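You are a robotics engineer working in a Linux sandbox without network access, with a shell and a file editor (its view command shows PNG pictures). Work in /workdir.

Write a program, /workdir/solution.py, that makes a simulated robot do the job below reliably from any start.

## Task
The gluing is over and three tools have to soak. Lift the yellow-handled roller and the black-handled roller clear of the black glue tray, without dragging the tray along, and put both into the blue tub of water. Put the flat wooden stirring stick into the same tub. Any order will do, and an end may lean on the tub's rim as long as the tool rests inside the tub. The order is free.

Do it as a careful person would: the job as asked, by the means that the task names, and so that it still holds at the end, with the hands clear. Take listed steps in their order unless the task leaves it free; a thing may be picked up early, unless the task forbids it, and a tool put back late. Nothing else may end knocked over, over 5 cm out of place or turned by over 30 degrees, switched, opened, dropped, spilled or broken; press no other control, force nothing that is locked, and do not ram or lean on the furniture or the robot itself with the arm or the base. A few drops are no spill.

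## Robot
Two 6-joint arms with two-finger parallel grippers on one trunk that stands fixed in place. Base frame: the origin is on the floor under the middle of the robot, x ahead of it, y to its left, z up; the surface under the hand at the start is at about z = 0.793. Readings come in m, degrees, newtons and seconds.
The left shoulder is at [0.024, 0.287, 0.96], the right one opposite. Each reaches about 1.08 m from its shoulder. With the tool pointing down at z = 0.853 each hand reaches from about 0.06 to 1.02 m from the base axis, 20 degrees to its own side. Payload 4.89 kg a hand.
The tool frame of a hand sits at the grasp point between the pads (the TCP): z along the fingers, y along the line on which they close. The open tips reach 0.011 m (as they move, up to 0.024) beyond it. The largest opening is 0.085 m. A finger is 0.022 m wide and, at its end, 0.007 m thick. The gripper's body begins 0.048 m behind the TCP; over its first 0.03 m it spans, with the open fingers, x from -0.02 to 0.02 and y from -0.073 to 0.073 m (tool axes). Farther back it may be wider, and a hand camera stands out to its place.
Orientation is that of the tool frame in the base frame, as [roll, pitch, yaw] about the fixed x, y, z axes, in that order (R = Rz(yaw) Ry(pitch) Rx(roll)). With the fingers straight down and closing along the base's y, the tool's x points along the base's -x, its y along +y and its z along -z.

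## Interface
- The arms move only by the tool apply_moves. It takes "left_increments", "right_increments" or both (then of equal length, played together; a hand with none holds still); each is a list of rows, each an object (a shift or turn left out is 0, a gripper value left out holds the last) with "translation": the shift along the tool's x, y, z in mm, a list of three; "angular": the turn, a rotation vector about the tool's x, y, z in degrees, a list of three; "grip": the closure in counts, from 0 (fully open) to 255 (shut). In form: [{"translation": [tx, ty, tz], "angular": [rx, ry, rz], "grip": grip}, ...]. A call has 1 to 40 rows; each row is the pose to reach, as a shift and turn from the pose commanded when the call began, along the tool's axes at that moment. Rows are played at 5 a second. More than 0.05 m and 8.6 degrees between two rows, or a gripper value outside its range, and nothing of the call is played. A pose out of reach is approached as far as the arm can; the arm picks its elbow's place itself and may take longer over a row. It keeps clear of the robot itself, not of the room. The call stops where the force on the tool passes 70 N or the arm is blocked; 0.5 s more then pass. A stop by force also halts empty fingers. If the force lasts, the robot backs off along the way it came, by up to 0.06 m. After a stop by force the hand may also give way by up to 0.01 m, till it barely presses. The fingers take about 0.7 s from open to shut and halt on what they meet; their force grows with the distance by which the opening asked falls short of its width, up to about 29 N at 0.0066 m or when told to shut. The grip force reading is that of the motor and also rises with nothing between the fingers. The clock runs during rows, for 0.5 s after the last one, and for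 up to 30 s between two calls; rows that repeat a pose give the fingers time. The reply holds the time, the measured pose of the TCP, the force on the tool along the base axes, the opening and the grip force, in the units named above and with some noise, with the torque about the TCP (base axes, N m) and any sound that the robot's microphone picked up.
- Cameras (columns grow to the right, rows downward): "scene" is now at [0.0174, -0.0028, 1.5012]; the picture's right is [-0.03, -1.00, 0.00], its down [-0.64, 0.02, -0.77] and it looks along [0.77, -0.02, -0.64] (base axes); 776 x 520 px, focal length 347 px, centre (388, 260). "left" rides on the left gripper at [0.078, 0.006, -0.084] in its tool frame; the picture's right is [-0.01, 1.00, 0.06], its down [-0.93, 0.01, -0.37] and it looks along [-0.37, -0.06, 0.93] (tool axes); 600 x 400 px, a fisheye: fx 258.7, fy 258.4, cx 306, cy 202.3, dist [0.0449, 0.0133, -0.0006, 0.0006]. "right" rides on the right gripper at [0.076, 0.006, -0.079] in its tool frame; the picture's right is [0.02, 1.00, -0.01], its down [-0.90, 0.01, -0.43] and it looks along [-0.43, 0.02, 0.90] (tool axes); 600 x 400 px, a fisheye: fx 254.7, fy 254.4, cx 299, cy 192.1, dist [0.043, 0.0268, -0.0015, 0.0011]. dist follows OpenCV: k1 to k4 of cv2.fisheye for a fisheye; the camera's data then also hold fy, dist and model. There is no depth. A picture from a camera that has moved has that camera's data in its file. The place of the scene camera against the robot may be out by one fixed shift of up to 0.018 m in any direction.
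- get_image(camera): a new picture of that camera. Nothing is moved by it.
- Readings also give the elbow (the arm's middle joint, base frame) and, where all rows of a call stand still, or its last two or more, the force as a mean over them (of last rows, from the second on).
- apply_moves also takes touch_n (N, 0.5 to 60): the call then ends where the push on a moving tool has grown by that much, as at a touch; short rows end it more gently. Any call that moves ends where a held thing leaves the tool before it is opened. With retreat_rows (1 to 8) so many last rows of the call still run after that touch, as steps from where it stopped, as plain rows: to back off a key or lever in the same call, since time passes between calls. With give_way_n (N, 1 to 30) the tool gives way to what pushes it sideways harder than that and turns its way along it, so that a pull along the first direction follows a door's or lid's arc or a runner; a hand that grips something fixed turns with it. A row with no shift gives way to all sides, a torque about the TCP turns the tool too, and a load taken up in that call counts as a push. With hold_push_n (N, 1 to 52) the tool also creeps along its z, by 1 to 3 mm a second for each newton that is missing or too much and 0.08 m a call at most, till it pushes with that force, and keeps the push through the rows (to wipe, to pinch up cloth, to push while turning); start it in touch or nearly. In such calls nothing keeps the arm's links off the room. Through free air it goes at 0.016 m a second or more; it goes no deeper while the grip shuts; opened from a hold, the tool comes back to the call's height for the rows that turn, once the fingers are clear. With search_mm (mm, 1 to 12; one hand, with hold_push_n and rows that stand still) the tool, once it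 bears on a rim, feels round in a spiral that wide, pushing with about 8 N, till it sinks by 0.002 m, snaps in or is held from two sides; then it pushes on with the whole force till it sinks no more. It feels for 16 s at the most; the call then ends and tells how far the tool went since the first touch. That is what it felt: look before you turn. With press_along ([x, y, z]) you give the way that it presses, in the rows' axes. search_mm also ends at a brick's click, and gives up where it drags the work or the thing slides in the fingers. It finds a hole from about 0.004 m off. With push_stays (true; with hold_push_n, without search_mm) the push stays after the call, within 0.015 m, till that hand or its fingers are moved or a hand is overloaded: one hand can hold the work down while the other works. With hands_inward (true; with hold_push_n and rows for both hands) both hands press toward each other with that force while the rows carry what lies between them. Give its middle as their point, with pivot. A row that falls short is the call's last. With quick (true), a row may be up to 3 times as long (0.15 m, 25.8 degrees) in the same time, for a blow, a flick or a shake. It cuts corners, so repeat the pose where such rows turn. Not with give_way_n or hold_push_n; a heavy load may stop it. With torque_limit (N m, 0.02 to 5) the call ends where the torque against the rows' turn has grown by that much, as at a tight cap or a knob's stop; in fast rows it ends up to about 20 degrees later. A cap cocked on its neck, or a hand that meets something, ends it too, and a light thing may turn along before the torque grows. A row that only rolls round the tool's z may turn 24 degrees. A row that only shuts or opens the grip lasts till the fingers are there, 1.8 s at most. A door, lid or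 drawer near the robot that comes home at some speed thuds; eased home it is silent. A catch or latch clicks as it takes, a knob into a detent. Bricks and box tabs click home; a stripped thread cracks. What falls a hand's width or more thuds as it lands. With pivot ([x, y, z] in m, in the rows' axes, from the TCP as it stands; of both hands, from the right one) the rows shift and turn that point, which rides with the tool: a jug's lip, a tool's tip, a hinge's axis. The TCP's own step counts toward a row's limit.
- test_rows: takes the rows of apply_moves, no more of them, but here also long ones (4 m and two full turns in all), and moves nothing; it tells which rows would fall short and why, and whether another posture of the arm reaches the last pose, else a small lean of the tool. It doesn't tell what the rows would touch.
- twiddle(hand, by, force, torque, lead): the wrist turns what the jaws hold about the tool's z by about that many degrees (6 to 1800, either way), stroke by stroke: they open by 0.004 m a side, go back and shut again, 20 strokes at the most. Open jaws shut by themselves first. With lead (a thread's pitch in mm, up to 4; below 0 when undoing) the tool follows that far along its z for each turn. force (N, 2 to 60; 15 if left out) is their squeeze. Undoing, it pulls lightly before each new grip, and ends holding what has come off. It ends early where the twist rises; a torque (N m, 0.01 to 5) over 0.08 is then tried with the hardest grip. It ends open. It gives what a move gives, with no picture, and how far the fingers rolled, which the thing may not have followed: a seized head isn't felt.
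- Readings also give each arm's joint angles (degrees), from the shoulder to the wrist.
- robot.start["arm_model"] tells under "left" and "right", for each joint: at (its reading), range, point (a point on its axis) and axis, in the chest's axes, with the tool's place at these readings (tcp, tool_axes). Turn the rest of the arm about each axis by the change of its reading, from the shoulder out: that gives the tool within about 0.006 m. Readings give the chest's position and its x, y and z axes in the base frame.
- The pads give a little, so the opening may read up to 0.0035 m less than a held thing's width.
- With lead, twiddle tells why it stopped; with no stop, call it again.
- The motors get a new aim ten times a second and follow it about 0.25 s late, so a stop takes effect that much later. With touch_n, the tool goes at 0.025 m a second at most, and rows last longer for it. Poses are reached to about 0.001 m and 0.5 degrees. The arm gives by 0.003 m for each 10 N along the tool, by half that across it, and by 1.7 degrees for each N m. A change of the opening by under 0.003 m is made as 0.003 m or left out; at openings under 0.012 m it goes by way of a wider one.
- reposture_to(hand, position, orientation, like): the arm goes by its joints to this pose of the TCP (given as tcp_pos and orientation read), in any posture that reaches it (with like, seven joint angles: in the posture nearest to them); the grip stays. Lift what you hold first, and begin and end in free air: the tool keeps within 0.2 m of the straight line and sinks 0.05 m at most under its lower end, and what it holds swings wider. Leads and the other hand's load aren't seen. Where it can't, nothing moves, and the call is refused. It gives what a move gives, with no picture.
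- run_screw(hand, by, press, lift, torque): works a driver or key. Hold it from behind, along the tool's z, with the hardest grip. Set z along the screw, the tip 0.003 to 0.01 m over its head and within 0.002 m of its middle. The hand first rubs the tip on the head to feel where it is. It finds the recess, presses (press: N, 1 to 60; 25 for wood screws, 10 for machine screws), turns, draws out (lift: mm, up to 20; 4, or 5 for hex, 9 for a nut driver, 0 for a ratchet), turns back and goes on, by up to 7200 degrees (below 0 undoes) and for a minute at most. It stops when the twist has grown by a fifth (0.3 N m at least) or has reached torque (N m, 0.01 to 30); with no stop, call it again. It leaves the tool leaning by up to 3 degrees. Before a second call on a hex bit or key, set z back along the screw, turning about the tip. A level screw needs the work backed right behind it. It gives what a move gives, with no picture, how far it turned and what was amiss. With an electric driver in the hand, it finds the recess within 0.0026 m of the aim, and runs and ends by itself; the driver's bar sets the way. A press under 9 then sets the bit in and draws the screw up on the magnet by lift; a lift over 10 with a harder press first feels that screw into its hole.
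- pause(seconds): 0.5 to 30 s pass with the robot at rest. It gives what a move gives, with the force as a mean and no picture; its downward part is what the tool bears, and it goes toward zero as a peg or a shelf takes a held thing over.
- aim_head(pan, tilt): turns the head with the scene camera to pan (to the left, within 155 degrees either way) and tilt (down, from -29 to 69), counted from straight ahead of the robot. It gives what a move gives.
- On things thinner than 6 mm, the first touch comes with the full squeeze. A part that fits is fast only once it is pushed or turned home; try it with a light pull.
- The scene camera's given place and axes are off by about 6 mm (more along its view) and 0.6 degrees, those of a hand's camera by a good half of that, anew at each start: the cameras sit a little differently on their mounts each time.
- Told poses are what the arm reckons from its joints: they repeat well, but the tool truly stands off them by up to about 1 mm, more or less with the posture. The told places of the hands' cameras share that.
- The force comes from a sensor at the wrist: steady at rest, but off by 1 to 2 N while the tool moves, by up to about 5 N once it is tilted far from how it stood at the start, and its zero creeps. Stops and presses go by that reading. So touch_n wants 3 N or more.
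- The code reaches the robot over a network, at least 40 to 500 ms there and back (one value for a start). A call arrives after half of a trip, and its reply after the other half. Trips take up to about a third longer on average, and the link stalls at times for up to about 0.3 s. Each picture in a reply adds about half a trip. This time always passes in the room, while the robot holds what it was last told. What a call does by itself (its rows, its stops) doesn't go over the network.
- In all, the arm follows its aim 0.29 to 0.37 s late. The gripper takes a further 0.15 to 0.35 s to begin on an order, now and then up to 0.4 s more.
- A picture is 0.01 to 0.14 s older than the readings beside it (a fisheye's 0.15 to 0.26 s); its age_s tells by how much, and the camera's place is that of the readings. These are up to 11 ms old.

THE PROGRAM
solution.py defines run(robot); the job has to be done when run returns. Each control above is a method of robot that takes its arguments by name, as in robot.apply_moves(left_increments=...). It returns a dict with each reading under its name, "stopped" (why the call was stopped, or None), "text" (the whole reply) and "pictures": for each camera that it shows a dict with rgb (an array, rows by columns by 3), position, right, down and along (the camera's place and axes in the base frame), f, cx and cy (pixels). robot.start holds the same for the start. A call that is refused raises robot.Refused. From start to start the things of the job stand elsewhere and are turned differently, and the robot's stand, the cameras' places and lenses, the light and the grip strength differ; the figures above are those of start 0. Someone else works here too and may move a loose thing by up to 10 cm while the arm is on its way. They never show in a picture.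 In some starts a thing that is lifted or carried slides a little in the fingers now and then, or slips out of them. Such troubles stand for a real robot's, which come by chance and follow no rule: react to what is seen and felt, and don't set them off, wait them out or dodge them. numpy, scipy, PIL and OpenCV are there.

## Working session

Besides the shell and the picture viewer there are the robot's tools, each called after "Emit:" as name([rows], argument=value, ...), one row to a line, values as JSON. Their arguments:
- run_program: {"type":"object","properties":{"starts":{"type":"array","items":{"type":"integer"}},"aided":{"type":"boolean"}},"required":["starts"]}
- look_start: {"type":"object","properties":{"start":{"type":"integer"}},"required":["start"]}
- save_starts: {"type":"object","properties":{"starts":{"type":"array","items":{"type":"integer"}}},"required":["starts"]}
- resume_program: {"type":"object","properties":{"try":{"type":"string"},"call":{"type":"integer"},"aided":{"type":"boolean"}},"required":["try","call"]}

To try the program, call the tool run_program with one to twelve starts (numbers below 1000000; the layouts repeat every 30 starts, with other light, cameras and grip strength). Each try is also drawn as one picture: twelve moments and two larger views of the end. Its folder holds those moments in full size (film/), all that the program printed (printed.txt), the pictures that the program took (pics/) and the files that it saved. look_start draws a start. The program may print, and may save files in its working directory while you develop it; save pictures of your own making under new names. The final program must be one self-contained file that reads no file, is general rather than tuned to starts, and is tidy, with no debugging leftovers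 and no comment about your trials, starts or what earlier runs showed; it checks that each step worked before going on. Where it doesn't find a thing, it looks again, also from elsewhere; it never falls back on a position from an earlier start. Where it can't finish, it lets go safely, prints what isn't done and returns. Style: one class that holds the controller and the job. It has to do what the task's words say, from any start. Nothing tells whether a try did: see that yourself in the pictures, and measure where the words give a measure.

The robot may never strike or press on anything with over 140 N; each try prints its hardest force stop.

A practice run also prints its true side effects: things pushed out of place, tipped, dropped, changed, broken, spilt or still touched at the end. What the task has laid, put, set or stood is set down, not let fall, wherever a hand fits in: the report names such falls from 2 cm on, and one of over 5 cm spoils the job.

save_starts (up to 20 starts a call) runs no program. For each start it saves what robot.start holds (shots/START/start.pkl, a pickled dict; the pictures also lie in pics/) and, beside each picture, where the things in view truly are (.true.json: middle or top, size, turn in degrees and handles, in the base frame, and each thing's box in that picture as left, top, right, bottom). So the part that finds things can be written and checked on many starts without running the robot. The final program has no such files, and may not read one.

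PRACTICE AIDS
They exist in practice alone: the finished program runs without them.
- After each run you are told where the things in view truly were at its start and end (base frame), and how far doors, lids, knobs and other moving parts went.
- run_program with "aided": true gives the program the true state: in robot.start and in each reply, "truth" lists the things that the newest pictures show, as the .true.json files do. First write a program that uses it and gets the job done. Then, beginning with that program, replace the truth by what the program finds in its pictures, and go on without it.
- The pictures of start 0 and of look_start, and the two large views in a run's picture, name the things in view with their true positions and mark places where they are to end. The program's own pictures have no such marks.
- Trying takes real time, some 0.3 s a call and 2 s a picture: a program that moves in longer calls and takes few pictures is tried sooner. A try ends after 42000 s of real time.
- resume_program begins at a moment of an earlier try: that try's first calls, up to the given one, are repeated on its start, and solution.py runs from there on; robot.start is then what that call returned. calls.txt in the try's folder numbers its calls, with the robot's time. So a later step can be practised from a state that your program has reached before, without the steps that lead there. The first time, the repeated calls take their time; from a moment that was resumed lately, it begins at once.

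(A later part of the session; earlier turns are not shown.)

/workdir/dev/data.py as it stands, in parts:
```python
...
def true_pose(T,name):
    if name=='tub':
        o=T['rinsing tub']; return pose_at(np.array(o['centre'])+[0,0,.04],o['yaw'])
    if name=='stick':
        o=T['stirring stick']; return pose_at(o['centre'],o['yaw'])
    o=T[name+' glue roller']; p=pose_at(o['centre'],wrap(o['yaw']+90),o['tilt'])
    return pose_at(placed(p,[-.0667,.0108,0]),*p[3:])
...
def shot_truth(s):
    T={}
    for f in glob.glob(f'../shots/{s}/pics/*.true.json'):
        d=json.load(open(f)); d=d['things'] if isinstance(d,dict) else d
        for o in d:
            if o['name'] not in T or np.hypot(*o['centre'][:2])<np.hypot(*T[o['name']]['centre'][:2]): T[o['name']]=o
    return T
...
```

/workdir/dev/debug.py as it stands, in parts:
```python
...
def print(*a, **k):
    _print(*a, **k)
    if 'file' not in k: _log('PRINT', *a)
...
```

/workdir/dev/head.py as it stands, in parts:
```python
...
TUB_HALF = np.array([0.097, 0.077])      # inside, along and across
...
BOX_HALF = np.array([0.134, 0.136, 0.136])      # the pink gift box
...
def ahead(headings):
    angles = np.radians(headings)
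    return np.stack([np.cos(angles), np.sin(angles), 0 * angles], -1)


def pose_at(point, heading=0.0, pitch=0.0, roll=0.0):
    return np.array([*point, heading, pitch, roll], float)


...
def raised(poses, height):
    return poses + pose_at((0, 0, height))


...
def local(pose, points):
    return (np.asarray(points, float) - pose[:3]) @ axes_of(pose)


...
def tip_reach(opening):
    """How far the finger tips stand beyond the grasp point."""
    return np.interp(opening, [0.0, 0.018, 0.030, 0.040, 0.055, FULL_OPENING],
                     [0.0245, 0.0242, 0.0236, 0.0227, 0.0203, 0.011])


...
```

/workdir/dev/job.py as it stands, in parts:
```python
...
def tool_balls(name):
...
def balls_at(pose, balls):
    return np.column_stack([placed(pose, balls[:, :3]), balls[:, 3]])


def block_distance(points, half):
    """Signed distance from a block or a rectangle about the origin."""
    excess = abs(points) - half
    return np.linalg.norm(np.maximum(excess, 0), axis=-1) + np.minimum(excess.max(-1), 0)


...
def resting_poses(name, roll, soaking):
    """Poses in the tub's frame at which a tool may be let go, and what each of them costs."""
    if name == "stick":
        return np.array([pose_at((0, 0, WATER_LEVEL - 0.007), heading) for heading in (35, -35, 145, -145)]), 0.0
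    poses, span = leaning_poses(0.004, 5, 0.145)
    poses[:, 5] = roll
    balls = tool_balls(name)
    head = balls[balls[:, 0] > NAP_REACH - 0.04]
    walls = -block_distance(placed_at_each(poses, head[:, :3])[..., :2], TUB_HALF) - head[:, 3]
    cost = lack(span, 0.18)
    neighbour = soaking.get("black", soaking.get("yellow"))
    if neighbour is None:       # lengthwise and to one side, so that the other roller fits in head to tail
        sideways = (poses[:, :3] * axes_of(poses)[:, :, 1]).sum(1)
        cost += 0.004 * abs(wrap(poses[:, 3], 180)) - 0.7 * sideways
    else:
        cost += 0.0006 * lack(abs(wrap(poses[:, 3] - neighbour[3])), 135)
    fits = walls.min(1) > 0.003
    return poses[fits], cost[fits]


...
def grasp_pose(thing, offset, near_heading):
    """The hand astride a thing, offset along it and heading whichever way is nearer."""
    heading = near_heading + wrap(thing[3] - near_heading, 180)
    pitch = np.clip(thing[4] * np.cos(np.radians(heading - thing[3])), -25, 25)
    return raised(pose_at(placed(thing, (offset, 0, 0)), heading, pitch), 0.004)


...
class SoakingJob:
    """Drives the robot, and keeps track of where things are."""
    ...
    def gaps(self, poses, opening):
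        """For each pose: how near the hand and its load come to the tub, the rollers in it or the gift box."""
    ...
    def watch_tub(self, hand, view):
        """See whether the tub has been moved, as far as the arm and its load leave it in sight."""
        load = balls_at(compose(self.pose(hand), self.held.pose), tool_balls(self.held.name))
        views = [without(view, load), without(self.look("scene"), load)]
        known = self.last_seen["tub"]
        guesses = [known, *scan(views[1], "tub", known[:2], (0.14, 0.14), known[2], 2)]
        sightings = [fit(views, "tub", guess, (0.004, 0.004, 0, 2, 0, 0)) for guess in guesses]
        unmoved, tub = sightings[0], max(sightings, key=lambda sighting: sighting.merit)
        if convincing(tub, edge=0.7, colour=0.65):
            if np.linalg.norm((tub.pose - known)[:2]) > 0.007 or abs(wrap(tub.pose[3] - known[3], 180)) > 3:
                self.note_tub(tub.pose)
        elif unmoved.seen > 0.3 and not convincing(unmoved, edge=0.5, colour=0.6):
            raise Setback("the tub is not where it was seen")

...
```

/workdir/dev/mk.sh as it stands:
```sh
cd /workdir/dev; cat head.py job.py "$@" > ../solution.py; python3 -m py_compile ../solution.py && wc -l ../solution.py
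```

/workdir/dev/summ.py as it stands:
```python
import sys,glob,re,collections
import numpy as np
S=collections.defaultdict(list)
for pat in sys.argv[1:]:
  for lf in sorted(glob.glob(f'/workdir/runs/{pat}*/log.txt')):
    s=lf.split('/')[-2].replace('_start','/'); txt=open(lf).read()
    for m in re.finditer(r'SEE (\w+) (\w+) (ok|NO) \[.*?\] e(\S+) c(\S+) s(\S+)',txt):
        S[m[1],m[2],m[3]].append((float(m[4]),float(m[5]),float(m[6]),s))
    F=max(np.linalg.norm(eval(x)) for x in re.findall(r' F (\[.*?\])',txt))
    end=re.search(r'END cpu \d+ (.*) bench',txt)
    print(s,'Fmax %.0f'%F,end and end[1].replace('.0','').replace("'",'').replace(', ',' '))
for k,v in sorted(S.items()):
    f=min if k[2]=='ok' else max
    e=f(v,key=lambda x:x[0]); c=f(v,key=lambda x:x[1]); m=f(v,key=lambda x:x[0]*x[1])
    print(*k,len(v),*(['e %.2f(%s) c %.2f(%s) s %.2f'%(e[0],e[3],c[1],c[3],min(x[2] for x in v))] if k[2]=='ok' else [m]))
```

View /workdir/dev/m1.png

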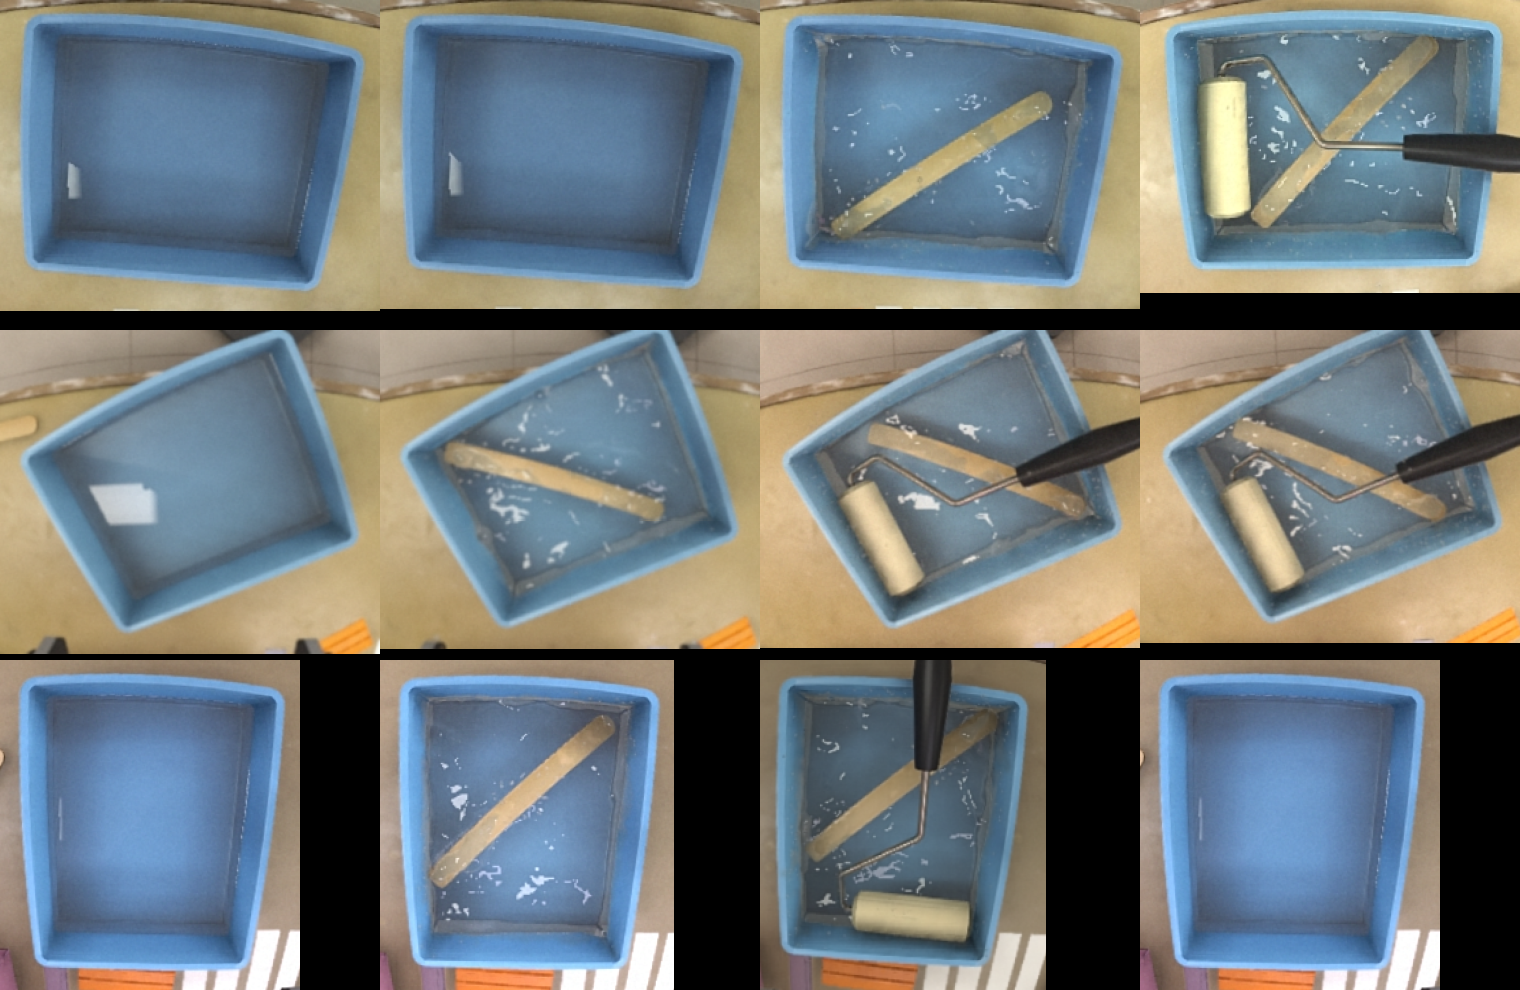

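```bash
cd /workdir; for r in 009_start1 010_start4 010_start16 010_start7 010_start12; do echo == $r $(grep -m1 -o "SEE inspect_tub tub ok \[[^]]*\]" runs/$r/log.txt | sed -E 's/ +/ /g'); sed -E 's/ +/ /g' runs/$r/log.txt | grep -v picture | grep -A8 "SEE watch_load stick" | tail -n 7 | cut -c1-140; done; ls -l --time-style=full-iso runs/00[3-8]_start*/printed.txt | awk '{print $6, substr($7,1,8), $9}' | paste -sd' ' | sed 's/runs.//g; s/.printed.txt//g; s/2027-01-//g'
```

```text
== 009_start1 SEE inspect_tub tub ok [555.2 142.8 881.2 85.1 0. 0. ]
56 t116 r 3 [554.3 144.1 926.1 -59.6 -2.2 -0.2] F [-0.3, 0.2, 0.2] w17.7 true-in-hand [ 1.7 -11.2 -1.2]
57 t119 r 5 [553.2 144.1 856. -59.6 -2. 0.4] F [-0.2, 0.1, 0.0] w17.7 true-in-hand [ 2.3 -11.1 -1. ]
58 t122 r 10 [554.4 144.2 840.9 -59.2 -2.2 -0.1] F [-0.3, -0.1, 0.6] w17.7 true-in-hand [ 2.3 -11. -1.2]
59 t124 r 2 [554.4 144.2 841. -59.2 -2.2 -0.1] F [-0.3, 0.1, 0.4] w34.0 true-in-hand [ 5. -2.2 0.8]
60 t126 r 7 [554.2 143.6 880.8 -59.2 -2.2 -0.1] F [0.0, 0.2, -0.3] w34.0 
61 t128 r 8 [ 554.5 145. 1132.6 -59.2 -2.2 -0.1] F [-0.5, 0.2, -0.3] w34.0 
62 t130 r 2 [ 554.5 145. 1132.6 -59.2 -2.2 -0.1] F [-0.7, 0.3, -0.3] w85.2 
== 010_start4 SEE inspect_tub tub ok [ 545.2 -204.3 879. -65.4 0. 0. ]
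41 t93 r 3 [ 544.8 -202.7 921. -100.7 -1.9 0.3] F [0.1, -0.4, -0.3] w17.6 true-in-hand [ 1. -8. -1.9]
42 t97 r 5 [ 545.4 -202.8 849.3 -100.2 -2.4 0.3] F [0.7, -0.2, 0.1] w17.6 true-in-hand [ 0.8 -11.3 -1.4]
43 t100 r 9 [ 545.7 -202.7 835.4 -100.2 -2. 0.2] F [-0.2, -0.4, 0.1] w17.6 true-in-hand [ 0.9 -10.4 -2. ]
44 t102 r 2 [ 545.7 -202.7 835.5 -100.7 -1.9 0.2] F [-0.2, -0.5, 0.1] w34.6 true-in-hand [ 4.1 -2.6 0.1]
45 t104 r 7 [ 545.8 -202.7 875. -100.7 -1.9 0.2] F [-0.1, -0.3, -0.6] w34.6 
46 t106 r 8 [ 544.8 -202.8 1131.3 -100.7 -1.9 0.2] F [0.0, -0.5, -0.8] w34.6 
47 t108 r 2 [ 544.8 -202.8 1131.3 -100.7 -2. 0.2] F [0.0, -0.5, -0.8] w85.1 
== 010_start16 SEE inspect_tub tub ok [640.7 -73. 882.2 -3. 0. 0. ]
41 t101 r 3 [640. -73. 926.8 -38. -5.4 0.2] F [0.5, -0.1, -0.5] w17.6 true-in-hand [ 0.8 -6.9 -2.4]
42 t106 r 5 [640. -73.2 855. -38.4 -5.2 -0. ] F [0.5, 0.5, 0.3] w17.6 true-in-hand [ 0.6 -7.1 -2.2]
43 t108 r 9 [639.1 -72.2 840.2 -38.4 -5.2 -0. ] F [0.3, 0.3, 0.4] w17.6 true-in-hand [ 0.5 -7.3 -2.2]
44 t110 r 2 [639.1 -72.2 840.3 -38.4 -5.2 -0. ] F [-0.1, 1.0, 0.7] w34.4 true-in-hand [ 0.9 -3.4 -0.2]
45 t112 r 7 [640. -72.1 880.3 -38.4 -5.2 -0. ] F [-0.2, 0.7, -0.4] w34.0 
46 t115 r 8 [ 639.8 -73.3 1133.3 -38.3 -4.9 -0.1] F [-0.1, 0.1, -0.3] w34.0 
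47 t117 r 2 [ 639.8 -73.3 1133.3 -38.3 -4.9 -0.1] F [0.1, 0.2, 0.0] w85.2 
== 010_start7 SEE inspect_tub tub ok [521.5 10.4 885.2 -89.3 0. 0. ]
41 t94 r 3 [521. 10.3 931.4 -53.9 -2.1 -0.1] F [0.0, -0.7, -0.3] w17.5 true-in-hand [ 0.4 -11.4 2.1]
42 t97 r 5 [521.7 10.6 860.7 -53.9 -2.1 -0.1] F [0.2, -0.4, 0.5] w17.5 true-in-hand [ 0.2 -11.7 2.1]
43 t100 r 9 [521.7 10.3 847.7 -53.9 -2.1 -0.1] F [0.0, -0.3, 0.4] w17.5 true-in-hand [ -0. -11.7 2.1]
44 t102 r 2 [521.6 10.3 847.8 -53.9 -2.1 -0.1] F [0.3, -0.1, 0.5] w34.3 true-in-hand [ 0.2 -7.8 2.1]
45 t104 r 7 [520.5 10.1 887.6 -53.9 -2.1 -0.1] F [0.2, -0.5, -0.2] w34.3 
46 t106 r 8 [ 521.9 11.1 1136.2 -53.9 -2.1 -0.1] F [0.3, -0.1, -0.2] w34.3 
47 t108 r 2 [ 521.9 11. 1136.2 -53.9 -2.1 -0.1] F [0.3, -0.4, -0.4] w85.2 
== 010_start12 SEE inspect_tub tub ok [ 513.4 -146.8 874.2 -54.1 0. 0. ]
41 t89 r 3 [ 513. -147. 926.8 -19.8 0.3 -0.3] F [0.5, 0.0, -0.5] w17.6 true-in-hand [ 1.4 -14.8 0.7]
42 t93 r 5 [ 511.7 -146.9 855.7 -19.8 0.1 -0.7] F [0.3, -0.3, -0.1] w17.6 true-in-hand [ 1.6 -14.7 0.9]
43 t96 r 9 [ 512.3 -146.6 842.3 -19.8 -0.1 -0.1] F [0.2, 0.0, 0.0] w17.6 true-in-hand [ 1.7 -14.3 1.1]
44 t98 r 2 [ 512.3 -146.6 842.3 -19.8 -0.1 -0.1] F [0.3, 0.0, 0.0] w33.6 true-in-hand [ 1.7 -13.3 0.1]
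45 t100 r 7 [ 512.5 -146.7 881.8 -19.8 -0.1 -0.1] F [0.0, -0.3, -0.5] w33.6 
46 t102 r 8 [ 513.3 -146.9 1125.8 -19.8 -0.1 -0.1] F [0.1, -0.3, -0.6] w33.6 
47 t104 r 2 [ 513.4 -146.9 1125.8 -19.8 -0.1 -0.1] F [0.3, -0.3, -0.5] w85.3 
05 02:08:26 003_start3 05 02:19:59 004_start0 05 02:20:16 004_start1 05 02:20:45 004_start10 05 02:19:37 004_start2 05 02:21:06 004_start4 05 02:20:37 004_start5 05 02:20:11 004_start6 05 02:19:27 004_start7 05 02:20:59 004_start8 05 02:20:09 004_start9 05 05:15:54 005_start5 05 05:16:05 005_start8 05 05:16:05 005_start9 05 05:19:21 006_start1 05 05:19:00 006_start5 05 05:19:12 006_start8 05 05:24:39 007_start0 05 05:24:32 007_start1 05 05:52:44 008_start0
```

```bash
cd /workdir/dev; sed -i 's/WATER_LEVEL - 0.007), heading/WATER_LEVEL + 0.002), heading/' job.py; sed -i 's/if convincing(tub, edge=0.7, colour=0.65):/if convincing(tub, edge=0.72, colour=0.65):/; s/convincing(unmoved, edge=0.5, colour=0.6)/convincing(unmoved, edge=0.5, colour=0.55)/' job.py; cat > t25.py <<'E'
from rec import *
from data import shot_truth
np.set_printoptions(precision=1,suppress=True,linewidth=170)
class R: start={}
def best_gap(j,thing):
    o=np.array(list(product(np.arange(-.08,.081,.02),thing[3]+np.array([0,180]))))
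    g=np.array([grasp_pose(thing,*x) for x in o]); g[:,2]=j.bench+tip_reach(.03)
    return j.gaps(np.linspace(g,raised(g,.1),4),.03).min(0).max()
rng=np.random.default_rng(0); tot=[]
for s in range(20):
    T=shot_truth(s); j=SoakingJob(R); tub=j.last_seen['tub']=true_pose(T,'tub'); j.bench=tub[2]-.08
    b=T['plain gift box']; j.box=pose_at(b['centre'],b['yaw']+90); st=true_pose(T,'stick')
    def dist(p):
        P=balls_at(p,tool_balls('stick'))[:,:3]
        return block_distance(local(tub,P)[:,:2],TUB_HALF+.005).min()-.009, block_distance(local(j.box,P)[:,:2],BOX_HALF[:2]).min()-.009
    G=[]
    for k in range(60):
        p=st+pose_at(rng.uniform(.04,.1)*ahead(rng.uniform(0,360)),rng.uniform(-20,20))
        if min(dist(p))>.005: G.append(best_gap(j,p))
    G=np.array(G); tot.append([(G<0).mean(),(G<-.008).mean()])
    print(s,np.array(dist(st))*1e3,'gap %.0f'%(best_gap(j,st)*1e3),'moved bad %.2f %.2f'%tuple(tot[-1]),end=' | ')
print(np.mean(tot,0)*100)
E
python3 t25.py; sh mk.sh debug.py
```

```text
1211 ../solution.pyTraceback (most recent call last):
  File "/workdir/dev/t25.py", line 12, in <module>
    b=T['plain gift box']; j.box=pose_at(b['centre'],b['yaw']+90); st=true_pose(T,'stick')
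      ~^^^^^^^^^^^^^^^^^^
KeyError: 'plain gift box'
```

Emit:
run_program(starts=[0,5,9,16,17,4,12,8], aided=true)

```text
start 0: the program ran to its end; ended at 303 s after 114 calls; force stops 0; side effects: none; picture: runs/012_start0/film.png
truly, at the start (base frame, m): yellow glue roller middle [0.868, 0.177, 0.845], turned -88.0 degrees; rinsing tub middle [0.601, -0.088, 0.833], turned -160.0 degrees; black glue roller middle [0.865, 0.271, 0.845], turned -88.0 degrees; stirring stick middle [0.701, -0.463, 0.795], turned -103.0 degrees
truly, at the end (base frame, m): yellow glue roller middle [0.638, -0.057, 0.858], turned 75.0 degrees; rinsing tub middle [0.601, -0.088, 0.833], turned -160.0 degrees; black glue roller middle [0.557, -0.098, 0.866], turned -71.0 degrees; stirring stick middle [0.591, -0.101, 0.826], turned -116.0 degrees; paper scrap middle [0.532, 0.584, 0.796], its own corners [[0.543, 0.595, 0.796], [0.518, 0.59, 0.796], [0.521, 0.573, 0.796], [0.546, 0.578, 0.796]], 100% lying open; rubber stamp middle [0.776, -0.529, 0.832], turned -92.0 degrees; order card middle [0.761, -0.648, 0.793], turned -89.0 degrees; spray bottle trigger middle [0.874, -0.775, 1.018], turned to -0.0 degrees (shut 0.0, open 20.0)
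truly, parts that move: spray bottle trigger turns from 0 (shut) to 20 (open) degrees: -0 at the start, -0 to -0 on the way, -0 at the end; stationery drawer slides from 0 (shut) to 300 (open) mm: 0 at the start, 0 to 0 on the way, 0 at the end; ribbon drawer slides from 0 (shut) to 300 (open) mm: 0 at the start, 0 to 0 on the way, 0 at the end; top drawer unit drawer slides from 0 (shut) to 455 (open) mm: 0 at the start, 0 to 0 on the way, 0 at the end; roller nap turns from 0 (shut) to 360 (open) degrees: -1.5 at the start, -1.5 to -1.5 on the way, -1.5 at the end; roller nap turns from 0 (shut) to 360 (open) degrees: -1.6 at the start, -1.6 to -1.6 on the way, -1.6 at the end; tool drawer slides from 0 (shut) to 300 (open) mm: 0 at the start, 0 to 0 on the way, 0 at the end; roller nap turns from 0 (shut) to 360 (open) degrees: -0.9 at the start, -0.9 to -0.9 on the way, -0.9 at the end
All three tools are in the tub.

start 5: the program ran to its end; ended at 313 s after 155 calls; force stops 0; side effects: none; picture: runs/012_start5/film.png
truly, at the start (base frame, m): yellow glue roller middle [0.791, 0.22, 0.843], turned 87.0 degrees; rinsing tub middle [0.494, 0.077, 0.832], turned -98.0 degrees; black glue roller middle [0.801, 0.32, 0.844], turned -103.0 degrees; stirring stick middle [0.448, -0.287, 0.794], turned 116.0 degrees; roller nap middle [0.67, 0.216, 0.838], turned to -1.5 degrees (shut 0.0, open 360.0)
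truly, at the end (base frame, m): yellow glue roller middle [0.791, 0.22, 0.843], turned 87.0 degrees; rinsing tub middle [0.494, 0.077, 0.832], turned -98.0 degrees; black glue roller middle [0.501, 0.112, 0.863], turned 172.0 degrees; stirring stick middle [0.486, 0.1, 0.824], turned 122.0 degrees; paper scrap middle [0.432, 0.626, 0.795], its own corners [[0.442, 0.637, 0.795], [0.417, 0.631, 0.795], [0.421, 0.615, 0.795], [0.446, 0.621, 0.795]], 100% lying open; spray bottle trigger middle [0.835, -0.716, 1.017], turned to -0.0 degrees (shut 0.0, open 20.0); cardboard glue board middle [0.689, 0.642, 0.796], turned -90.0 degrees; order card middle [0.717, -0.595, 0.792], turned -87.0 degrees; rubber stamp middle [0.726, -0.475, 0.831], turned -90.0 degrees; order card middle [0.717, -0.73, 0.792], turned -94.0 degrees; tool drawer middle [0.579, 0.56, 0.694], slid to 0.0 (shut 0.0, open 0.3)
truly, parts that move: roller nap turns from 0 (shut) to 360 (open) degrees: -1.5 at the start, -1.5 to -1.5 on the way, -1.5 at the end; tool drawer slides from 0 (shut) to 300 (open) mm: 0 at the start, 0 to 0 on the way, 0 at the end; spray bottle trigger turns from 0 (shut) to 20 (open) degrees: -0 at the start, -0 to -0 on the way, -0 at the end; stationery drawer slides from 0 (shut) to 300 (open) mm: 0 at the start, 0 to 0 on the way, 0 at the end; ribbon drawer slides from 0 (shut) to 300 (open) mm: 0 at the start, 0 to 0 on the way, 0 at the end; top drawer unit drawer slides from 0 (shut) to 455 (open) mm: 0 at the start, 0 to 0 on the way, 0 at the end; roller nap turns from 0 (shut) to 360 (open) degrees: -1.8 at the start, -1.8 to -1.8 on the way, -1.8 at the end; roller nap turns from 0 (shut) to 360 (open) degrees: -1.5 at the start, -1.5 to -1.5 on the way, -1.5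 at the end
Setback: the yellow-handled roller is out of reach.
Setback: the yellow-handled roller is out of reach.
Setback: the yellow-handled roller is out of reach.
Setback: the yellow-handled roller is out of reach.
Setback: the yellow-handled roller is out of reach.
Setback: the yellow-handled roller is out of reach.
Setback: the yellow-handled roller is out of reach.
Setback: the yellow-handled roller is out of reach.
Not done, not seen in the tub: the yellow-handled roller.

start 9: the program ran to its end; ended at 287 s after 129 calls; force stops 0; side effects: none; picture: runs/012_start9/film.png
truly, at the start (base frame, m): yellow glue roller middle [0.805, 0.289, 0.851], turned -87.0 degrees; rinsing tub middle [0.535, 0.229, 0.838], turned 23.0 degrees; black glue roller middle [0.8, 0.382, 0.851], turned -87.0 degrees; stirring stick middle [0.675, -0.173, 0.8], turned 135.0 degrees
truly, at the end (base frame, m): yellow glue roller middle [0.583, 0.215, 0.867], turned 106.0 degrees; rinsing tub middle [0.535, 0.229, 0.838], turned 23.0 degrees; black glue roller middle [0.499, 0.22, 0.869], turned -67.0 degrees; stirring stick middle [0.538, 0.232, 0.833], turned 73.0 degrees; paper scrap middle [0.44, 0.666, 0.802], its own corners [[0.45, 0.677, 0.802], [0.426, 0.67, 0.801], [0.43, 0.654, 0.802], [0.455, 0.661, 0.802]], 100% lying open; cardboard glue board middle [0.696, 0.695, 0.803], turned -87.0 degrees; tool drawer middle [0.591, 0.607, 0.701], slid to 0.0 (shut 0.0, open 0.3); spray bottle trigger middle [0.913, -0.654, 1.024], turned to -0.0 degrees (shut 0.0, open 20.0)
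truly, parts that move: tool drawer slides from 0 (shut) to 300 (open) mm: 0 at the start, 0 to 0 on the way, 0 at the end; spray bottle trigger turns from 0 (shut) to 20 (open) degrees: -0 at the start, -0 to -0 on the way, -0 at the end; stationery drawer slides from 0 (shut) to 300 (open) mm: 0 at the start, 0 to 0 on the way, 0 at the end; roller nap turns from 0 (shut) to 360 (open) degrees: -1.5 at the start, -1.6 to -1.4 on the way, -1.5 at the end; ribbon drawer slides from 0 (shut) to 300 (open) mm: 0 at the start, 0 to 0 on the way, 0 at the end; roller nap turns from 0 (shut) to 360 (open) degrees: -1.5 at the start, -1.5 to -1.5 on the way, -1.5 at the end; roller nap turns from 0 (shut) to 360 (open) degrees: -1.6 at the start, -1.6 to -1.6 on the way, -1.6 at the end; roller nap turns from 0 (shut) to 360 (open) degrees: -1.4 at the start, -1.4 to -1.4 on the way, -1.4 at the end
Setback: the stirring stick is not where it was seen.
All three tools are in the tub.

start 16: the program ran to its end; ended at 288 s after 114 calls; force stops 0; side effects: none; picture: runs/012_start16/film.png
truly, at the start (base frame, m): yellow glue roller middle [0.862, 0.159, 0.856], turned -93.0 degrees; rinsing tub middle [0.642, -0.074, 0.843], turned 177.0 degrees; black glue roller middle [0.867, 0.253, 0.856], turned -93.0 degrees; stirring stick middle [0.657, -0.248, 0.805], turned 149.0 degrees; paper scrap middle [0.537, 0.561, 0.807], its own corners [[0.548, 0.571, 0.807], [0.523, 0.567, 0.806], [0.526, 0.55, 0.806], [0.551, 0.555, 0.807]], 100% lying open
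truly, at the end (base frame, m): yellow glue roller middle [0.681, -0.072, 0.866], turned 49.0 degrees; rinsing tub middle [0.642, -0.074, 0.843], turned 177.0 degrees; black glue roller middle [0.597, -0.066, 0.877], turned -94.0 degrees; stirring stick middle [0.64, -0.078, 0.837], turned 139.0 degrees; paper scrap middle [0.537, 0.561, 0.807], its own corners [[0.548, 0.571, 0.807], [0.523, 0.567, 0.806], [0.526, 0.55, 0.806], [0.551, 0.555, 0.807]], 100% lying open; rubber stamp middle [0.773, -0.554, 0.842], turned -93.0 degrees; order card middle [0.757, -0.673, 0.804], turned -90.0 degrees; spray bottle trigger middle [0.869, -0.801, 1.029], turned to -0.0 degrees (shut 0.0, open 20.0)
truly, parts that move: spray bottle trigger turns from 0 (shut) to 20 (open) degrees: -0 at the start, -0 to -0 on the way, -0 at the end; ribbon drawer slides from 0 (shut) to 300 (open) mm: 0 at the start, 0 to 0 on the way, 0 at the end; stationery drawer slides from 0 (shut) to 300 (open) mm: 0 at the start, 0 to 0 on the way, 0 at the end; roller nap turns from 0 (shut) to 360 (open) degrees: -1.5 at the start, -2.9 to -1 on the way, -2.9 at the end; roller nap turns from 0 (shut) to 360 (open) degrees: -1.6 at the start, -1.6 to -1.6 on the way, -1.6 at the end; roller nap turns from 0 (shut) to 360 (open) degrees: -1.5 at the start, -1.5 to -1.5 on the way, -1.5 at the end; tool drawer slides from 0 (shut) to 300 (open) mm: 0 at the start, 0 to 0 on the way, 0 at the end; roller nap turns from 0 (shut) to 360 (open) degrees: -1 at the start, -1 to -1 on the way, -1 at the end
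All three tools are in the tub.

start 17: the program ran to its end; ended at 270 s after 112 calls; force stops 0; side effects: none; picture: runs/012_start17/film.png
truly, at the start (base frame, m): yellow glue roller middle [0.826, 0.266, 0.858], turned -88.0 degrees; rinsing tub middle [0.547, 0.233, 0.845], turned 63.0 degrees; black glue roller middle [0.823, 0.36, 0.858], turned -88.0 degrees; stirring stick middle [0.692, -0.286, 0.807], turned -7.0 degrees
truly, at the end (base frame, m): yellow glue roller middle [0.521, 0.221, 0.861], turned -109.0 degrees; rinsing tub middle [0.544, 0.233, 0.845], turned 61.0 degrees; black glue roller middle [0.539, 0.277, 0.877], turned 151.0 degrees; stirring stick middle [0.555, 0.256, 0.841], turned -70.0 degrees; paper scrap middle [0.458, 0.636, 0.808], its own corners [[0.468, 0.648, 0.808], [0.444, 0.641, 0.808], [0.448, 0.624, 0.808], [0.473, 0.632, 0.808]], 100% lying open; cardboard glue board middle [0.714, 0.668, 0.81], turned -86.0 degrees; tool drawer middle [0.609, 0.579, 0.707], slid to 0.0 (shut 0.0, open 0.3)
truly, parts that move: tool drawer slides from 0 (shut) to 300 (open) mm: 0 at the start, 0 to 0 on the way, 0 at the end; stationery drawer slides from 0 (shut) to 300 (open) mm: 0 at the start, 0 to 0 on the way, 0 at the end; roller nap turns from 0 (shut) to 360 (open) degrees: -1.5 at the start, -1.5 to -1.5 on the way, -1.5 at the end; roller nap turns from 0 (shut) to 360 (open) degrees: -1.6 at the start, -1.6 to -1.6 on the way, -1.6 at the end; ribbon drawer slides from 0 (shut) to 300 (open) mm: 0 at the start, 0 to 0 on the way, 0 at the end; spray bottle trigger turns from 0 (shut) to 20 (open) degrees: -0 at the start, -0 to -0 on the way, -0 at the end; top drawer unit drawer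 slides from 0 (shut) to 455 (open) mm: 0 at the start, 0 to 0 on the way, 0 at the end; roller nap turns from 0 (shut) to 360 (open) degrees: -1.5 at the start, -1.5 to -1.5 on the way, -1.5 at the end
All three tools are in the tub.

start 4: the program ran to its end; ended at 276 s after 154 calls; force stops 0; side effects: none; picture: runs/012_start4/film.png
truly, at the start (base frame, m): yellow glue roller middle [0.826, 0.209, 0.853], turned -86.0 degrees; rinsing tub middle [0.546, -0.203, 0.84], turned -66.0 degrees; black glue roller middle [0.819, 0.303, 0.853], turned -86.0 degrees; stirring stick middle [0.494, -0.444, 0.802], turned 93.0 degrees
truly, at the end (base frame, m): yellow glue roller middle [0.495, -0.182, 0.874], turned -109.0 degrees; rinsing tub middle [0.546, -0.203, 0.84], turned -66.0 degrees; black glue roller middle [0.537, -0.168, 0.87], turned -155.0 degrees; stirring stick middle [0.541, -0.181, 0.836], turned 68.0 degrees; paper scrap middle [0.48, 0.607, 0.804], its own corners [[0.491, 0.618, 0.804], [0.466, 0.612, 0.803], [0.47, 0.595, 0.803], [0.495, 0.601, 0.804]], 100% lying open; cardboard glue board middle [0.737, 0.624, 0.805], turned -90.0 degrees; spray bottle trigger middle [0.887, -0.734, 1.026], turned to -0.0 degrees (shut 0.0, open 20.0); order card middle [0.769, -0.613, 0.801], turned -87.0 degrees; rubber stamp middle [0.778, -0.493, 0.839], turned -90.0 degrees
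truly, parts that move: spray bottle trigger turns from 0 (shut) to 20 (open) degrees: -0 at the start, -0 to -0 on the way, -0 at the end; stationery drawer slides from 0 (shut) to 300 (open) mm: 0 at the start, 0 to 0 on the way, 0 at the end; ribbon drawer slides from 0 (shut) to 300 (open) mm: 0 at the start, 0 to 0 on the way, 0 at the end; top drawer unit drawer slides from 0 (shut) to 455 (open) mm: 0 at the start, 0 to 0 on the way, 0 at the end; roller nap turns from 0 (shut) to 360 (open) degrees: -1.6 at the start, -1.7 to -1.6 on the way, -1.7 at the end; roller nap turns from 0 (shut) to 360 (open) degrees: -1.5 at the start, -1.5 to -1.5 on the way, -1.5 at the end; tool drawer slides from 0 (shut) to 300 (open) mm: 0 at the start, 0 to 0 on the way, 0 at the end; roller nap turns from 0 (shut) to 360 (open) degrees: -1.4 at the start, -1.4 to -1.4 on the way, -1.4 at the end
All three tools are in the tub.

start 12: the program ran to its end; ended at 286 s after 163 calls; force stops 0; side effects: none; picture: runs/012_start12/film.png
truly, at the start (base frame, m): yellow glue roller middle [0.794, 0.191, 0.848], turned -91.0 degrees; rinsing tub middle [0.514, -0.146, 0.835], turned -55.0 degrees; black glue roller middle [0.795, 0.285, 0.848], turned -91.0 degrees; stirring stick middle [0.566, -0.425, 0.797], turned -15.0 degrees; plain gift box middle [0.842, -0.309, 0.931], turned -92.0 degrees; orange squeegee middle [0.755, -0.058, 0.798], turned -69.0 degrees; steel spacing ruler middle [0.848, -0.136, 0.796], turned -3.0 degrees; rubber stamp middle [0.709, -0.515, 0.834], turned -92.0 degrees
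truly, at the end (base frame, m): yellow glue roller middle [0.452, -0.135, 0.869], turned -101.0 degrees; rinsing tub middle [0.514, -0.146, 0.835], turned -55.0 degrees; black glue roller middle [0.496, -0.114, 0.866], turned -144.0 degrees; stirring stick middle [0.503, -0.137, 0.83], turned 79.0 degrees; paper scrap middle [0.458, 0.597, 0.798], its own corners [[0.469, 0.608, 0.798], [0.444, 0.603, 0.798], [0.447, 0.586, 0.798], [0.473, 0.591, 0.798]], 100% lying open; spray bottle trigger middle [0.809, -0.76, 1.02], turned to -0.0 degrees (shut 0.0, open 20.0); order card middle [0.695, -0.634, 0.795], turned -89.0 degrees; rubber stamp middle [0.709, -0.515, 0.834], turned -92.0 degrees; cardboard glue board middle [0.716, 0.603, 0.8], turned -92.0 degrees; order card middle [0.69, -0.769, 0.795], turned -96.0 degrees; ribbon drawer middle [0.564, -0.549, 0.697], slid to 0.0 (shut 0.0, open 0.3)
truly, parts that move: spray bottle trigger turns from 0 (shut) to 20 (open) degrees: -0 at the start, -0 to -0 on the way, -0 at the end; ribbon drawer slides from 0 (shut) to 300 (open) mm: 0 at the start, 0 to 0 on the way, 0 at the end; stationery drawer slides from 0 (shut) to 300 (open) mm: 0 at the start, 0 to 0 on the way, 0 at the end; top drawer unit drawer slides from 0 (shut) to 455 (open) mm: 0 at the start, 0 to 0 on the way, 0 at the end; roller nap turns from 0 (shut) to 360 (open) degrees: -1.6 at the start, -1.6 to -1.6 on the way, -1.6 at the end; roller nap turns from 0 (shut) to 360 (open) degrees: -1.5 at the start, -1.5 to -1.5 on the way, -1.5 at the end; tool drawer slides from 0 (shut) to 300 (open) mm: 0 at the start, 0 to 0 on the way, 0 at the end; roller nap turns from 0 (shut) to 360 (open) degrees: -1.1 at the start, -1.1 to -1.1 on the way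, -1.1 at the end
All three tools are in the tub.

start 8: the program ran to its end; ended at 282 s after 118 calls; force stops 0; side effects: none; picture: runs/012_start8/film.png
truly, at the start (base frame, m): yellow glue roller middle [0.85, 0.276, 0.848], turned -90.0 degrees; rinsing tub middle [0.576, 0.216, 0.836], turned -179.0 degrees; black glue roller middle [0.85, 0.37, 0.848], turned -90.0 degrees; stirring stick middle [0.564, -0.351, 0.798], turned 157.0 degrees; paper scrap middle [0.496, 0.67, 0.799], its own corners [[0.507, 0.681, 0.799], [0.482, 0.676, 0.799], [0.486, 0.659, 0.799], [0.511, 0.665, 0.799]], 100% lying open; cardboard glue board middle [0.754, 0.686, 0.8], turned -90.0 degrees; orange squeegee middle [0.769, 0.027, 0.799], turned -105.0 degrees; tool drawer middle [0.643, 0.604, 0.698], slid to 0.0 (shut 0.0, open 0.3); plain gift box middle [0.89, -0.235, 0.932], turned -90.0 degrees; glue tray middle [0.948, 0.339, 0.819], turned -90.0 degrees
truly, at the end (base frame, m): yellow glue roller middle [0.613, 0.186, 0.864], turned 89.0 degrees; rinsing tub middle [0.576, 0.216, 0.836], turned -179.0 degrees; black glue roller middle [0.539, 0.211, 0.868], turned -89.0 degrees; stirring stick middle [0.545, 0.216, 0.83], turned 130.0 degrees; paper scrap middle [0.496, 0.67, 0.799], its own corners [[0.507, 0.681, 0.799], [0.482, 0.676, 0.799], [0.486, 0.659, 0.799], [0.511, 0.665, 0.799]], 100% lying open; cardboard glue board middle [0.754, 0.686, 0.8], turned -90.0 degrees; spray bottle trigger middle [0.896, -0.673, 1.021], turned to -0.0 degrees (shut 0.0, open 20.0)
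truly, parts that move: tool drawer slides from 0 (shut) to 300 (open) mm: 0 at the start, 0 to 0 on the way, 0 at the end; spray bottle trigger turns from 0 (shut) to 20 (open) degrees: -0 at the start, -0 to -0 on the way, -0 at the end; stationery drawer slides from 0 (shut) to 300 (open) mm: 0 at the start, 0 to 0 on the way, 0 at the end; roller nap turns from 0 (shut) to 360 (open) degrees: -1.5 at the start, -243.2 to 1.3 on the way, -243.2 at the end; ribbon drawer slides from 0 (shut) to 300 (open) mm: 0 at the start, 0 to 0 on the way, 0 at the end; top drawer unit drawer slides from 0 (shut) to 455 (open) mm: 0 at the start, 0 to 0 on the way, 0 at the end; roller nap turns from 0 (shut) to 360 (open) degrees: -1.5 at the start, -1.6 to -1.4 on the way, -1.4 at the end; roller nap turns from 0 (shut) to 360 (open) degrees: -1.6 at the start, -1.6 to -1.6 on the way, -1.6 at the end
All three tools are in the tub.
```

```bash
cd /workdir/dev; python3 summ.py 012 | cut -c1-190; for f in ../runs/012*/log.txt; do grep wall $f | tail -n 1; done | paste -sd' '
```

```text
012/0 Fmax 3 {black: [-107 15 15 0 16 6] yellow: [107 30 11 -165 9 -47] stick: [-14 -11 -49 45 -4 -0]}
012/12 Fmax 4 {black: [-100 11 8 4 15 10] yellow: [-98 -77 7 42 16 -5] stick: [-11 -5 -50 135 -5 0]}
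012/16 Fmax 6 {black: [-108 16 6 -0 15 5] yellow: [103 19 3 -164 14 -1] stick: [-1 -4 -46 -38 2 0]}
012/17 Fmax 9 {black: [102 15 8 -179 14 3] yellow: [-68 53 -2 -37 10 3] stick: [25 5 -50 -136 1 0]}
012/4 Fmax 4 {black: [-100 13 6 4 14 26] yellow: [-94 -72 0 44 15 -10] stick: [-11 6 -49 136 -4 0]}
012/5 Fmax 8 {black: [100 -11 8 -178 16 2] stick: [20 10 -47 -139 1 0]}
012/8 Fmax 7 {black: [-98 5 -3 1 13 4] yellow: [103 -37 6 -176 14 19] stick: [-21 0 -55 -45 9 0]}
012/9 Fmax 11 {black: [-99 14 6 3 15 10] yellow: [103 -42 8 -179 17 20] stick: [5 -1 -49 51 -3 0]}
calibrate fingers ok 16 e 0.83(012/0) c 1.00(012/0) s 1.00
contents black NO 17 (0.53, 0.89, 0.7, '012/4')
contents black ok 23 e 0.81(012/17) c 0.96(012/0) s 0.87
contents stick NO 9 (0.73, 0.4, 1.0, '012/4')
contents stick ok 31 e 0.84(012/17) c 0.71(012/0) s 0.75
contents yellow NO 33 (0.39, 0.95, 0.55, '012/0')
contents yellow ok 7 e 0.65(012/17) c 0.94(012/4) s 0.82
find black ok 8 e 0.72(012/5) c 1.00(012/0) s 1.00
find stick ok 9 e 0.85(012/5) c 0.99(012/5) s 1.00
find yellow ok 15 e 0.91(012/5) c 0.96(012/5) s 1.00
inspect_tub tub ok 40 e 0.81(012/8) c 0.83(012/8) s 0.67
refit black ok 16 e 0.68(012/17) c 0.89(012/17) s 0.52
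refit stick NO 1 (0.1, 1.0, 1.0, '012/9')
refit stick ok 17 e 0.91(012/5) c 0.97(012/5) s 1.00
refit yellow ok 14 e 0.77(012/4) c 0.85(012/4) s 0.61
survey box ok 8 e 0.72(012/9) c 0.67(012/16) s 0.86
survey tub ok 8 e 0.88(012/17) c 0.82(012/8) s 0.77
watch_load black ok 16 e 0.64(012/4) c 0.99(012/12) s 0.21
watch_load stick ok 16 e 0.83(012/0) c 0.90(012/17) s 0.66
watch_load yellow ok 16 e 0.61(012/17) c 0.78(012/4) s 0.24
watch_tub tub NO 4 (0.82, 0.7, 0.21, '012/12')
watch_tub tub ok 44 e 0.78(012/16) c 0.72(012/12) s 0.26
113 picture right wall 423 162 picture right wall 426 113 picture right wall 432 111 picture left wall 10313 153 picture right wall 11186 154 picture left wall 12676 117 picture left wall 10112 128 picture left wall 426
```

```bash
cd /workdir; for s in 17 4 5 8 0 9 12 16; do r=012_start$s; echo == $r $(grep -m1 -o "SEE inspect_tub tub ok.*" runs/$r/log.txt | sed -E 's/ +/ /g'); grep wall runs/$r/log.txt | awk '{printf "%s:%s ", $1, $5}' | cut -d' ' -f11-24; sed -E 's/ +/ /g' runs/$r/log.txt | grep -v "picture\|watch_tub" | grep -A4 "SEE watch_load stick" | tail -n 3 | cut -c1-140; done
```

```text
== 012_start17 SEE inspect_tub tub ok [545.6 232.6 884. 63.1 0. 0. ] e0.98 c0.97 s0.70 err [-1.4 -0.4 -1. 0.1 0. ]
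26:88 35:138 36:139 39:152 40:154 51:1434 53:1903 56:2314 58:2464 61:2785 66:3641 67:3698 70:4294 71:4345
43 t117 r 5 [545.6 234.9 862.8 -81.8 -8.1 0.2] F [-1.1, 1.2, 0.3] w17.5 true-in-hand [ 1.4 -4. 12.1]
44 t119 r 9 [545.2 234.7 849.8 -82.2 -8.1 -0.3] F [-1.0, 0.4, -0.2] w17.5 true-in-hand [ 1.1 -4. 12.1]
45 t121 r 2 [545.2 234.7 849.8 -82.2 -8.1 -0.3] F [-0.8, 0.6, 0.0] w33.9 true-in-hand [ -1. -11.8 11.1]
== 012_start4 SEE inspect_tub tub ok [ 544.7 -204.5 879.2 -65.6 0. 0. ] e0.97 c0.96 s0.70 err [-1.3 -1.5 -0.8 0.4 0. ]
25:76 34:121 35:123 38:133 39:134 49:1065 52:1750 55:2142 57:2276 60:2572 65:3305 66:3361 69:4021 70:4066
42 t104 r 5 [ 544.4 -203.5 858.7 -100.7 -3.6 0.1] F [0.3, -0.6, -0.4] w17.6 true-in-hand [ 0. -8.7 -1.6]
43 t106 r 9 [ 545.4 -203.1 845.1 -100.7 -3.6 0.1] F [0.1, -0.4, -0.7] w17.6 true-in-hand [ 0.4 -8.1 -1.6]
44 t108 r 2 [ 545.4 -203.1 845.2 -100.7 -3.6 0.1] F [0.1, -0.4, -1.0] w34.6 true-in-hand [ 1.5 -10.3 1.4]
== 012_start5 SEE inspect_tub tub ok [492.4 74.7 870.6 81.6 0. 0. ] e0.98 c0.97 s0.70 err [-1.6 -2.3 -1.4 -0.4 0. ]
26:80 35:125 36:127 39:138 40:140 51:1263 53:1680 56:2067 58:2192 61:2444 67:3142 68:3179 71:3755 72:3801
43 t110 r 5 [489.8 79.2 862.2 -63.3 -2. 0.4] F [0.1, 0.5, 1.1] w17.9 true-in-hand [ -3.1 -19.1 -0. ]
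44 t113 r 10 [489.6 78.8 847.5 -63.3 -1.7 0. ] F [0.0, 0.1, 0.5] w17.9 true-in-hand [ -3.3 -19.4 0.3]
45 t114 r 2 [489.6 78.8 847.6 -63.3 -1.7 0. ] F [-0.1, -0.1, 0.5] w34.4 true-in-hand [ -2.5 -22.5 2.3]
== 012_start8 SEE inspect_tub tub ok [575. 215.9 873.7 1.1 0. 0. ] e0.97 c0.97 s0.70 err [-1. -0.1 -2.3 0.1 0. ]
26:77 35:124 36:126 39:140 40:142 51:1337 53:1749 56:2150 58:2302 61:2596 66:3388 67:3450 70:3997 71:4047
43 t118 r 5 [574.4 216.4 852.1 -33.8 -4.2 -0. ] F [-0.2, 0.2, -0.3] w17.5 true-in-hand [ 0.6 -9.2 -3.2]
44 t121 r 9 [574. 216.6 838.8 -33.9 -4.6 0.2] F [-0.2, 0.2, -0.4] w17.5 true-in-hand [ 0.5 -8.9 -3.6]
45 t122 r 2 [574. 216.6 838.8 -33.9 -4.6 0.2] F [-0.2, 0.3, -0.1] w33.9 true-in-hand [ 0.3 -10.9 -1.6]
== 012_start0 SEE inspect_tub tub ok [600.3 -88. 872.6 19.5 0. 0. ] e0.97 c0.95 s0.70 err [-0.7 -0. -0.4 -0.5 0. ]
25:76 34:127 35:129 38:140 39:142 49:193 52:206 55:213 57:215 60:220 65:233 66:235 69:247 70:249
42 t118 r 5 [600.8 -87.9 857. 54.9 1. 0.5] F [0.0, 0.4, -0.1] w17.6 true-in-hand [ 1.6 -10. 3. ]
43 t121 r 10 [600.7 -88.1 841.7 54.9 0.7 0.1] F [-0.4, 0.6, -0.4] w17.6 true-in-hand [ 1.8 -9.7 2.7]
44 t123 r 2 [600.7 -88. 841.8 54.9 0.7 0.1] F [-0.6, 0.2, -0.2] w34.4 true-in-hand [ 1.8 -15.8 0.7]
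== 012_start9 SEE inspect_tub tub ok [534.3 228.7 876.8 22.7 0. 0. ] e0.96 c0.96 s0.70 err [-0.7 -0.3 -1.2 -0.3 0. ]
26:80 32:90 35:100 38:105 40:106 43:109 52:156 53:157 56:169 57:171 68:245 70:252 73:259 75:261
60 t142 r 5 [ 534.3 228.8 862. -122.3 -1.6 -0. ] F [0.5, -0.2, 0.6] w17.6 true-in-hand [ 1.1 -11. -1.6]
61 t145 r 9 [ 534. 228.8 847.8 -122.3 -1.6 -0. ] F [-0.1, 0.2, 0.9] w17.6 true-in-hand [ 0.9 -10.8 -1.6]
62 t146 r 2 [ 534. 228.7 847.8 -122.3 -1.6 -0. ] F [-0.2, 0.3, 1.0] w34.3 true-in-hand [ 0.7 -15.8 -1.6]
== 012_start12 SEE inspect_tub tub ok [ 513.2 -146.8 874.4 -54.3 0. 0. ] e0.98 c0.97 s0.67 err [-0.8 -0.8 -0.6 0.7 0. ]
25:76 34:127 35:128 38:138 39:140 49:176 52:187 55:194 57:196 60:200 65:210 66:211 69:221 70:223
42 t102 r 5 [ 512.9 -143. 867.3 90.2 1.6 -0.1] F [0.1, -0.5, -0.1] w18.1 true-in-hand [ -1.5 -18.3 0.4]
43 t105 r 10 [ 514. -143.6 853.2 90.2 1.6 -0.1] F [0.0, -0.4, -0.4] w18.1 true-in-hand [ -1.9 -18.3 0.4]
44 t107 r 2 [ 514.1 -143.6 852.4 90.2 1.6 -0.1] F [0.5, -0.4, -0.4] w34.0 true-in-hand [ -1.7 -23.5 -1.6]
== 012_start16 SEE inspect_tub tub ok [640.6 -72.4 882.5 -2.7 0. 0. ] e0.98 c0.98 s0.70 err [-1.4 1.6 -0.5 0.3 0. ]
25:87 34:138 35:139 38:148 39:150 49:207 52:219 55:227 57:230 60:235 65:248 66:249 69:260 70:261
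42 t112 r 5 [639.6 -71. 860.3 -37.7 -2.2 -0.1] F [0.3, 0.8, 0.3] w17.6 true-in-hand [ 1.4 -7.4 -2.2]
43 t115 r 10 [638.5 -70.5 846.4 -37.7 -2.2 -0.1] F [-0.1, 0.2, 0.4] w17.6 true-in-hand [ 1.8 -7.5 -2.2]
44 t117 r 2 [638.5 -70.5 845.9 -38.2 -2.2 -0.1] F [0.2, 0.6, 0.7] w34.0 true-in-hand [ 2.5 -9. -2.2]
```

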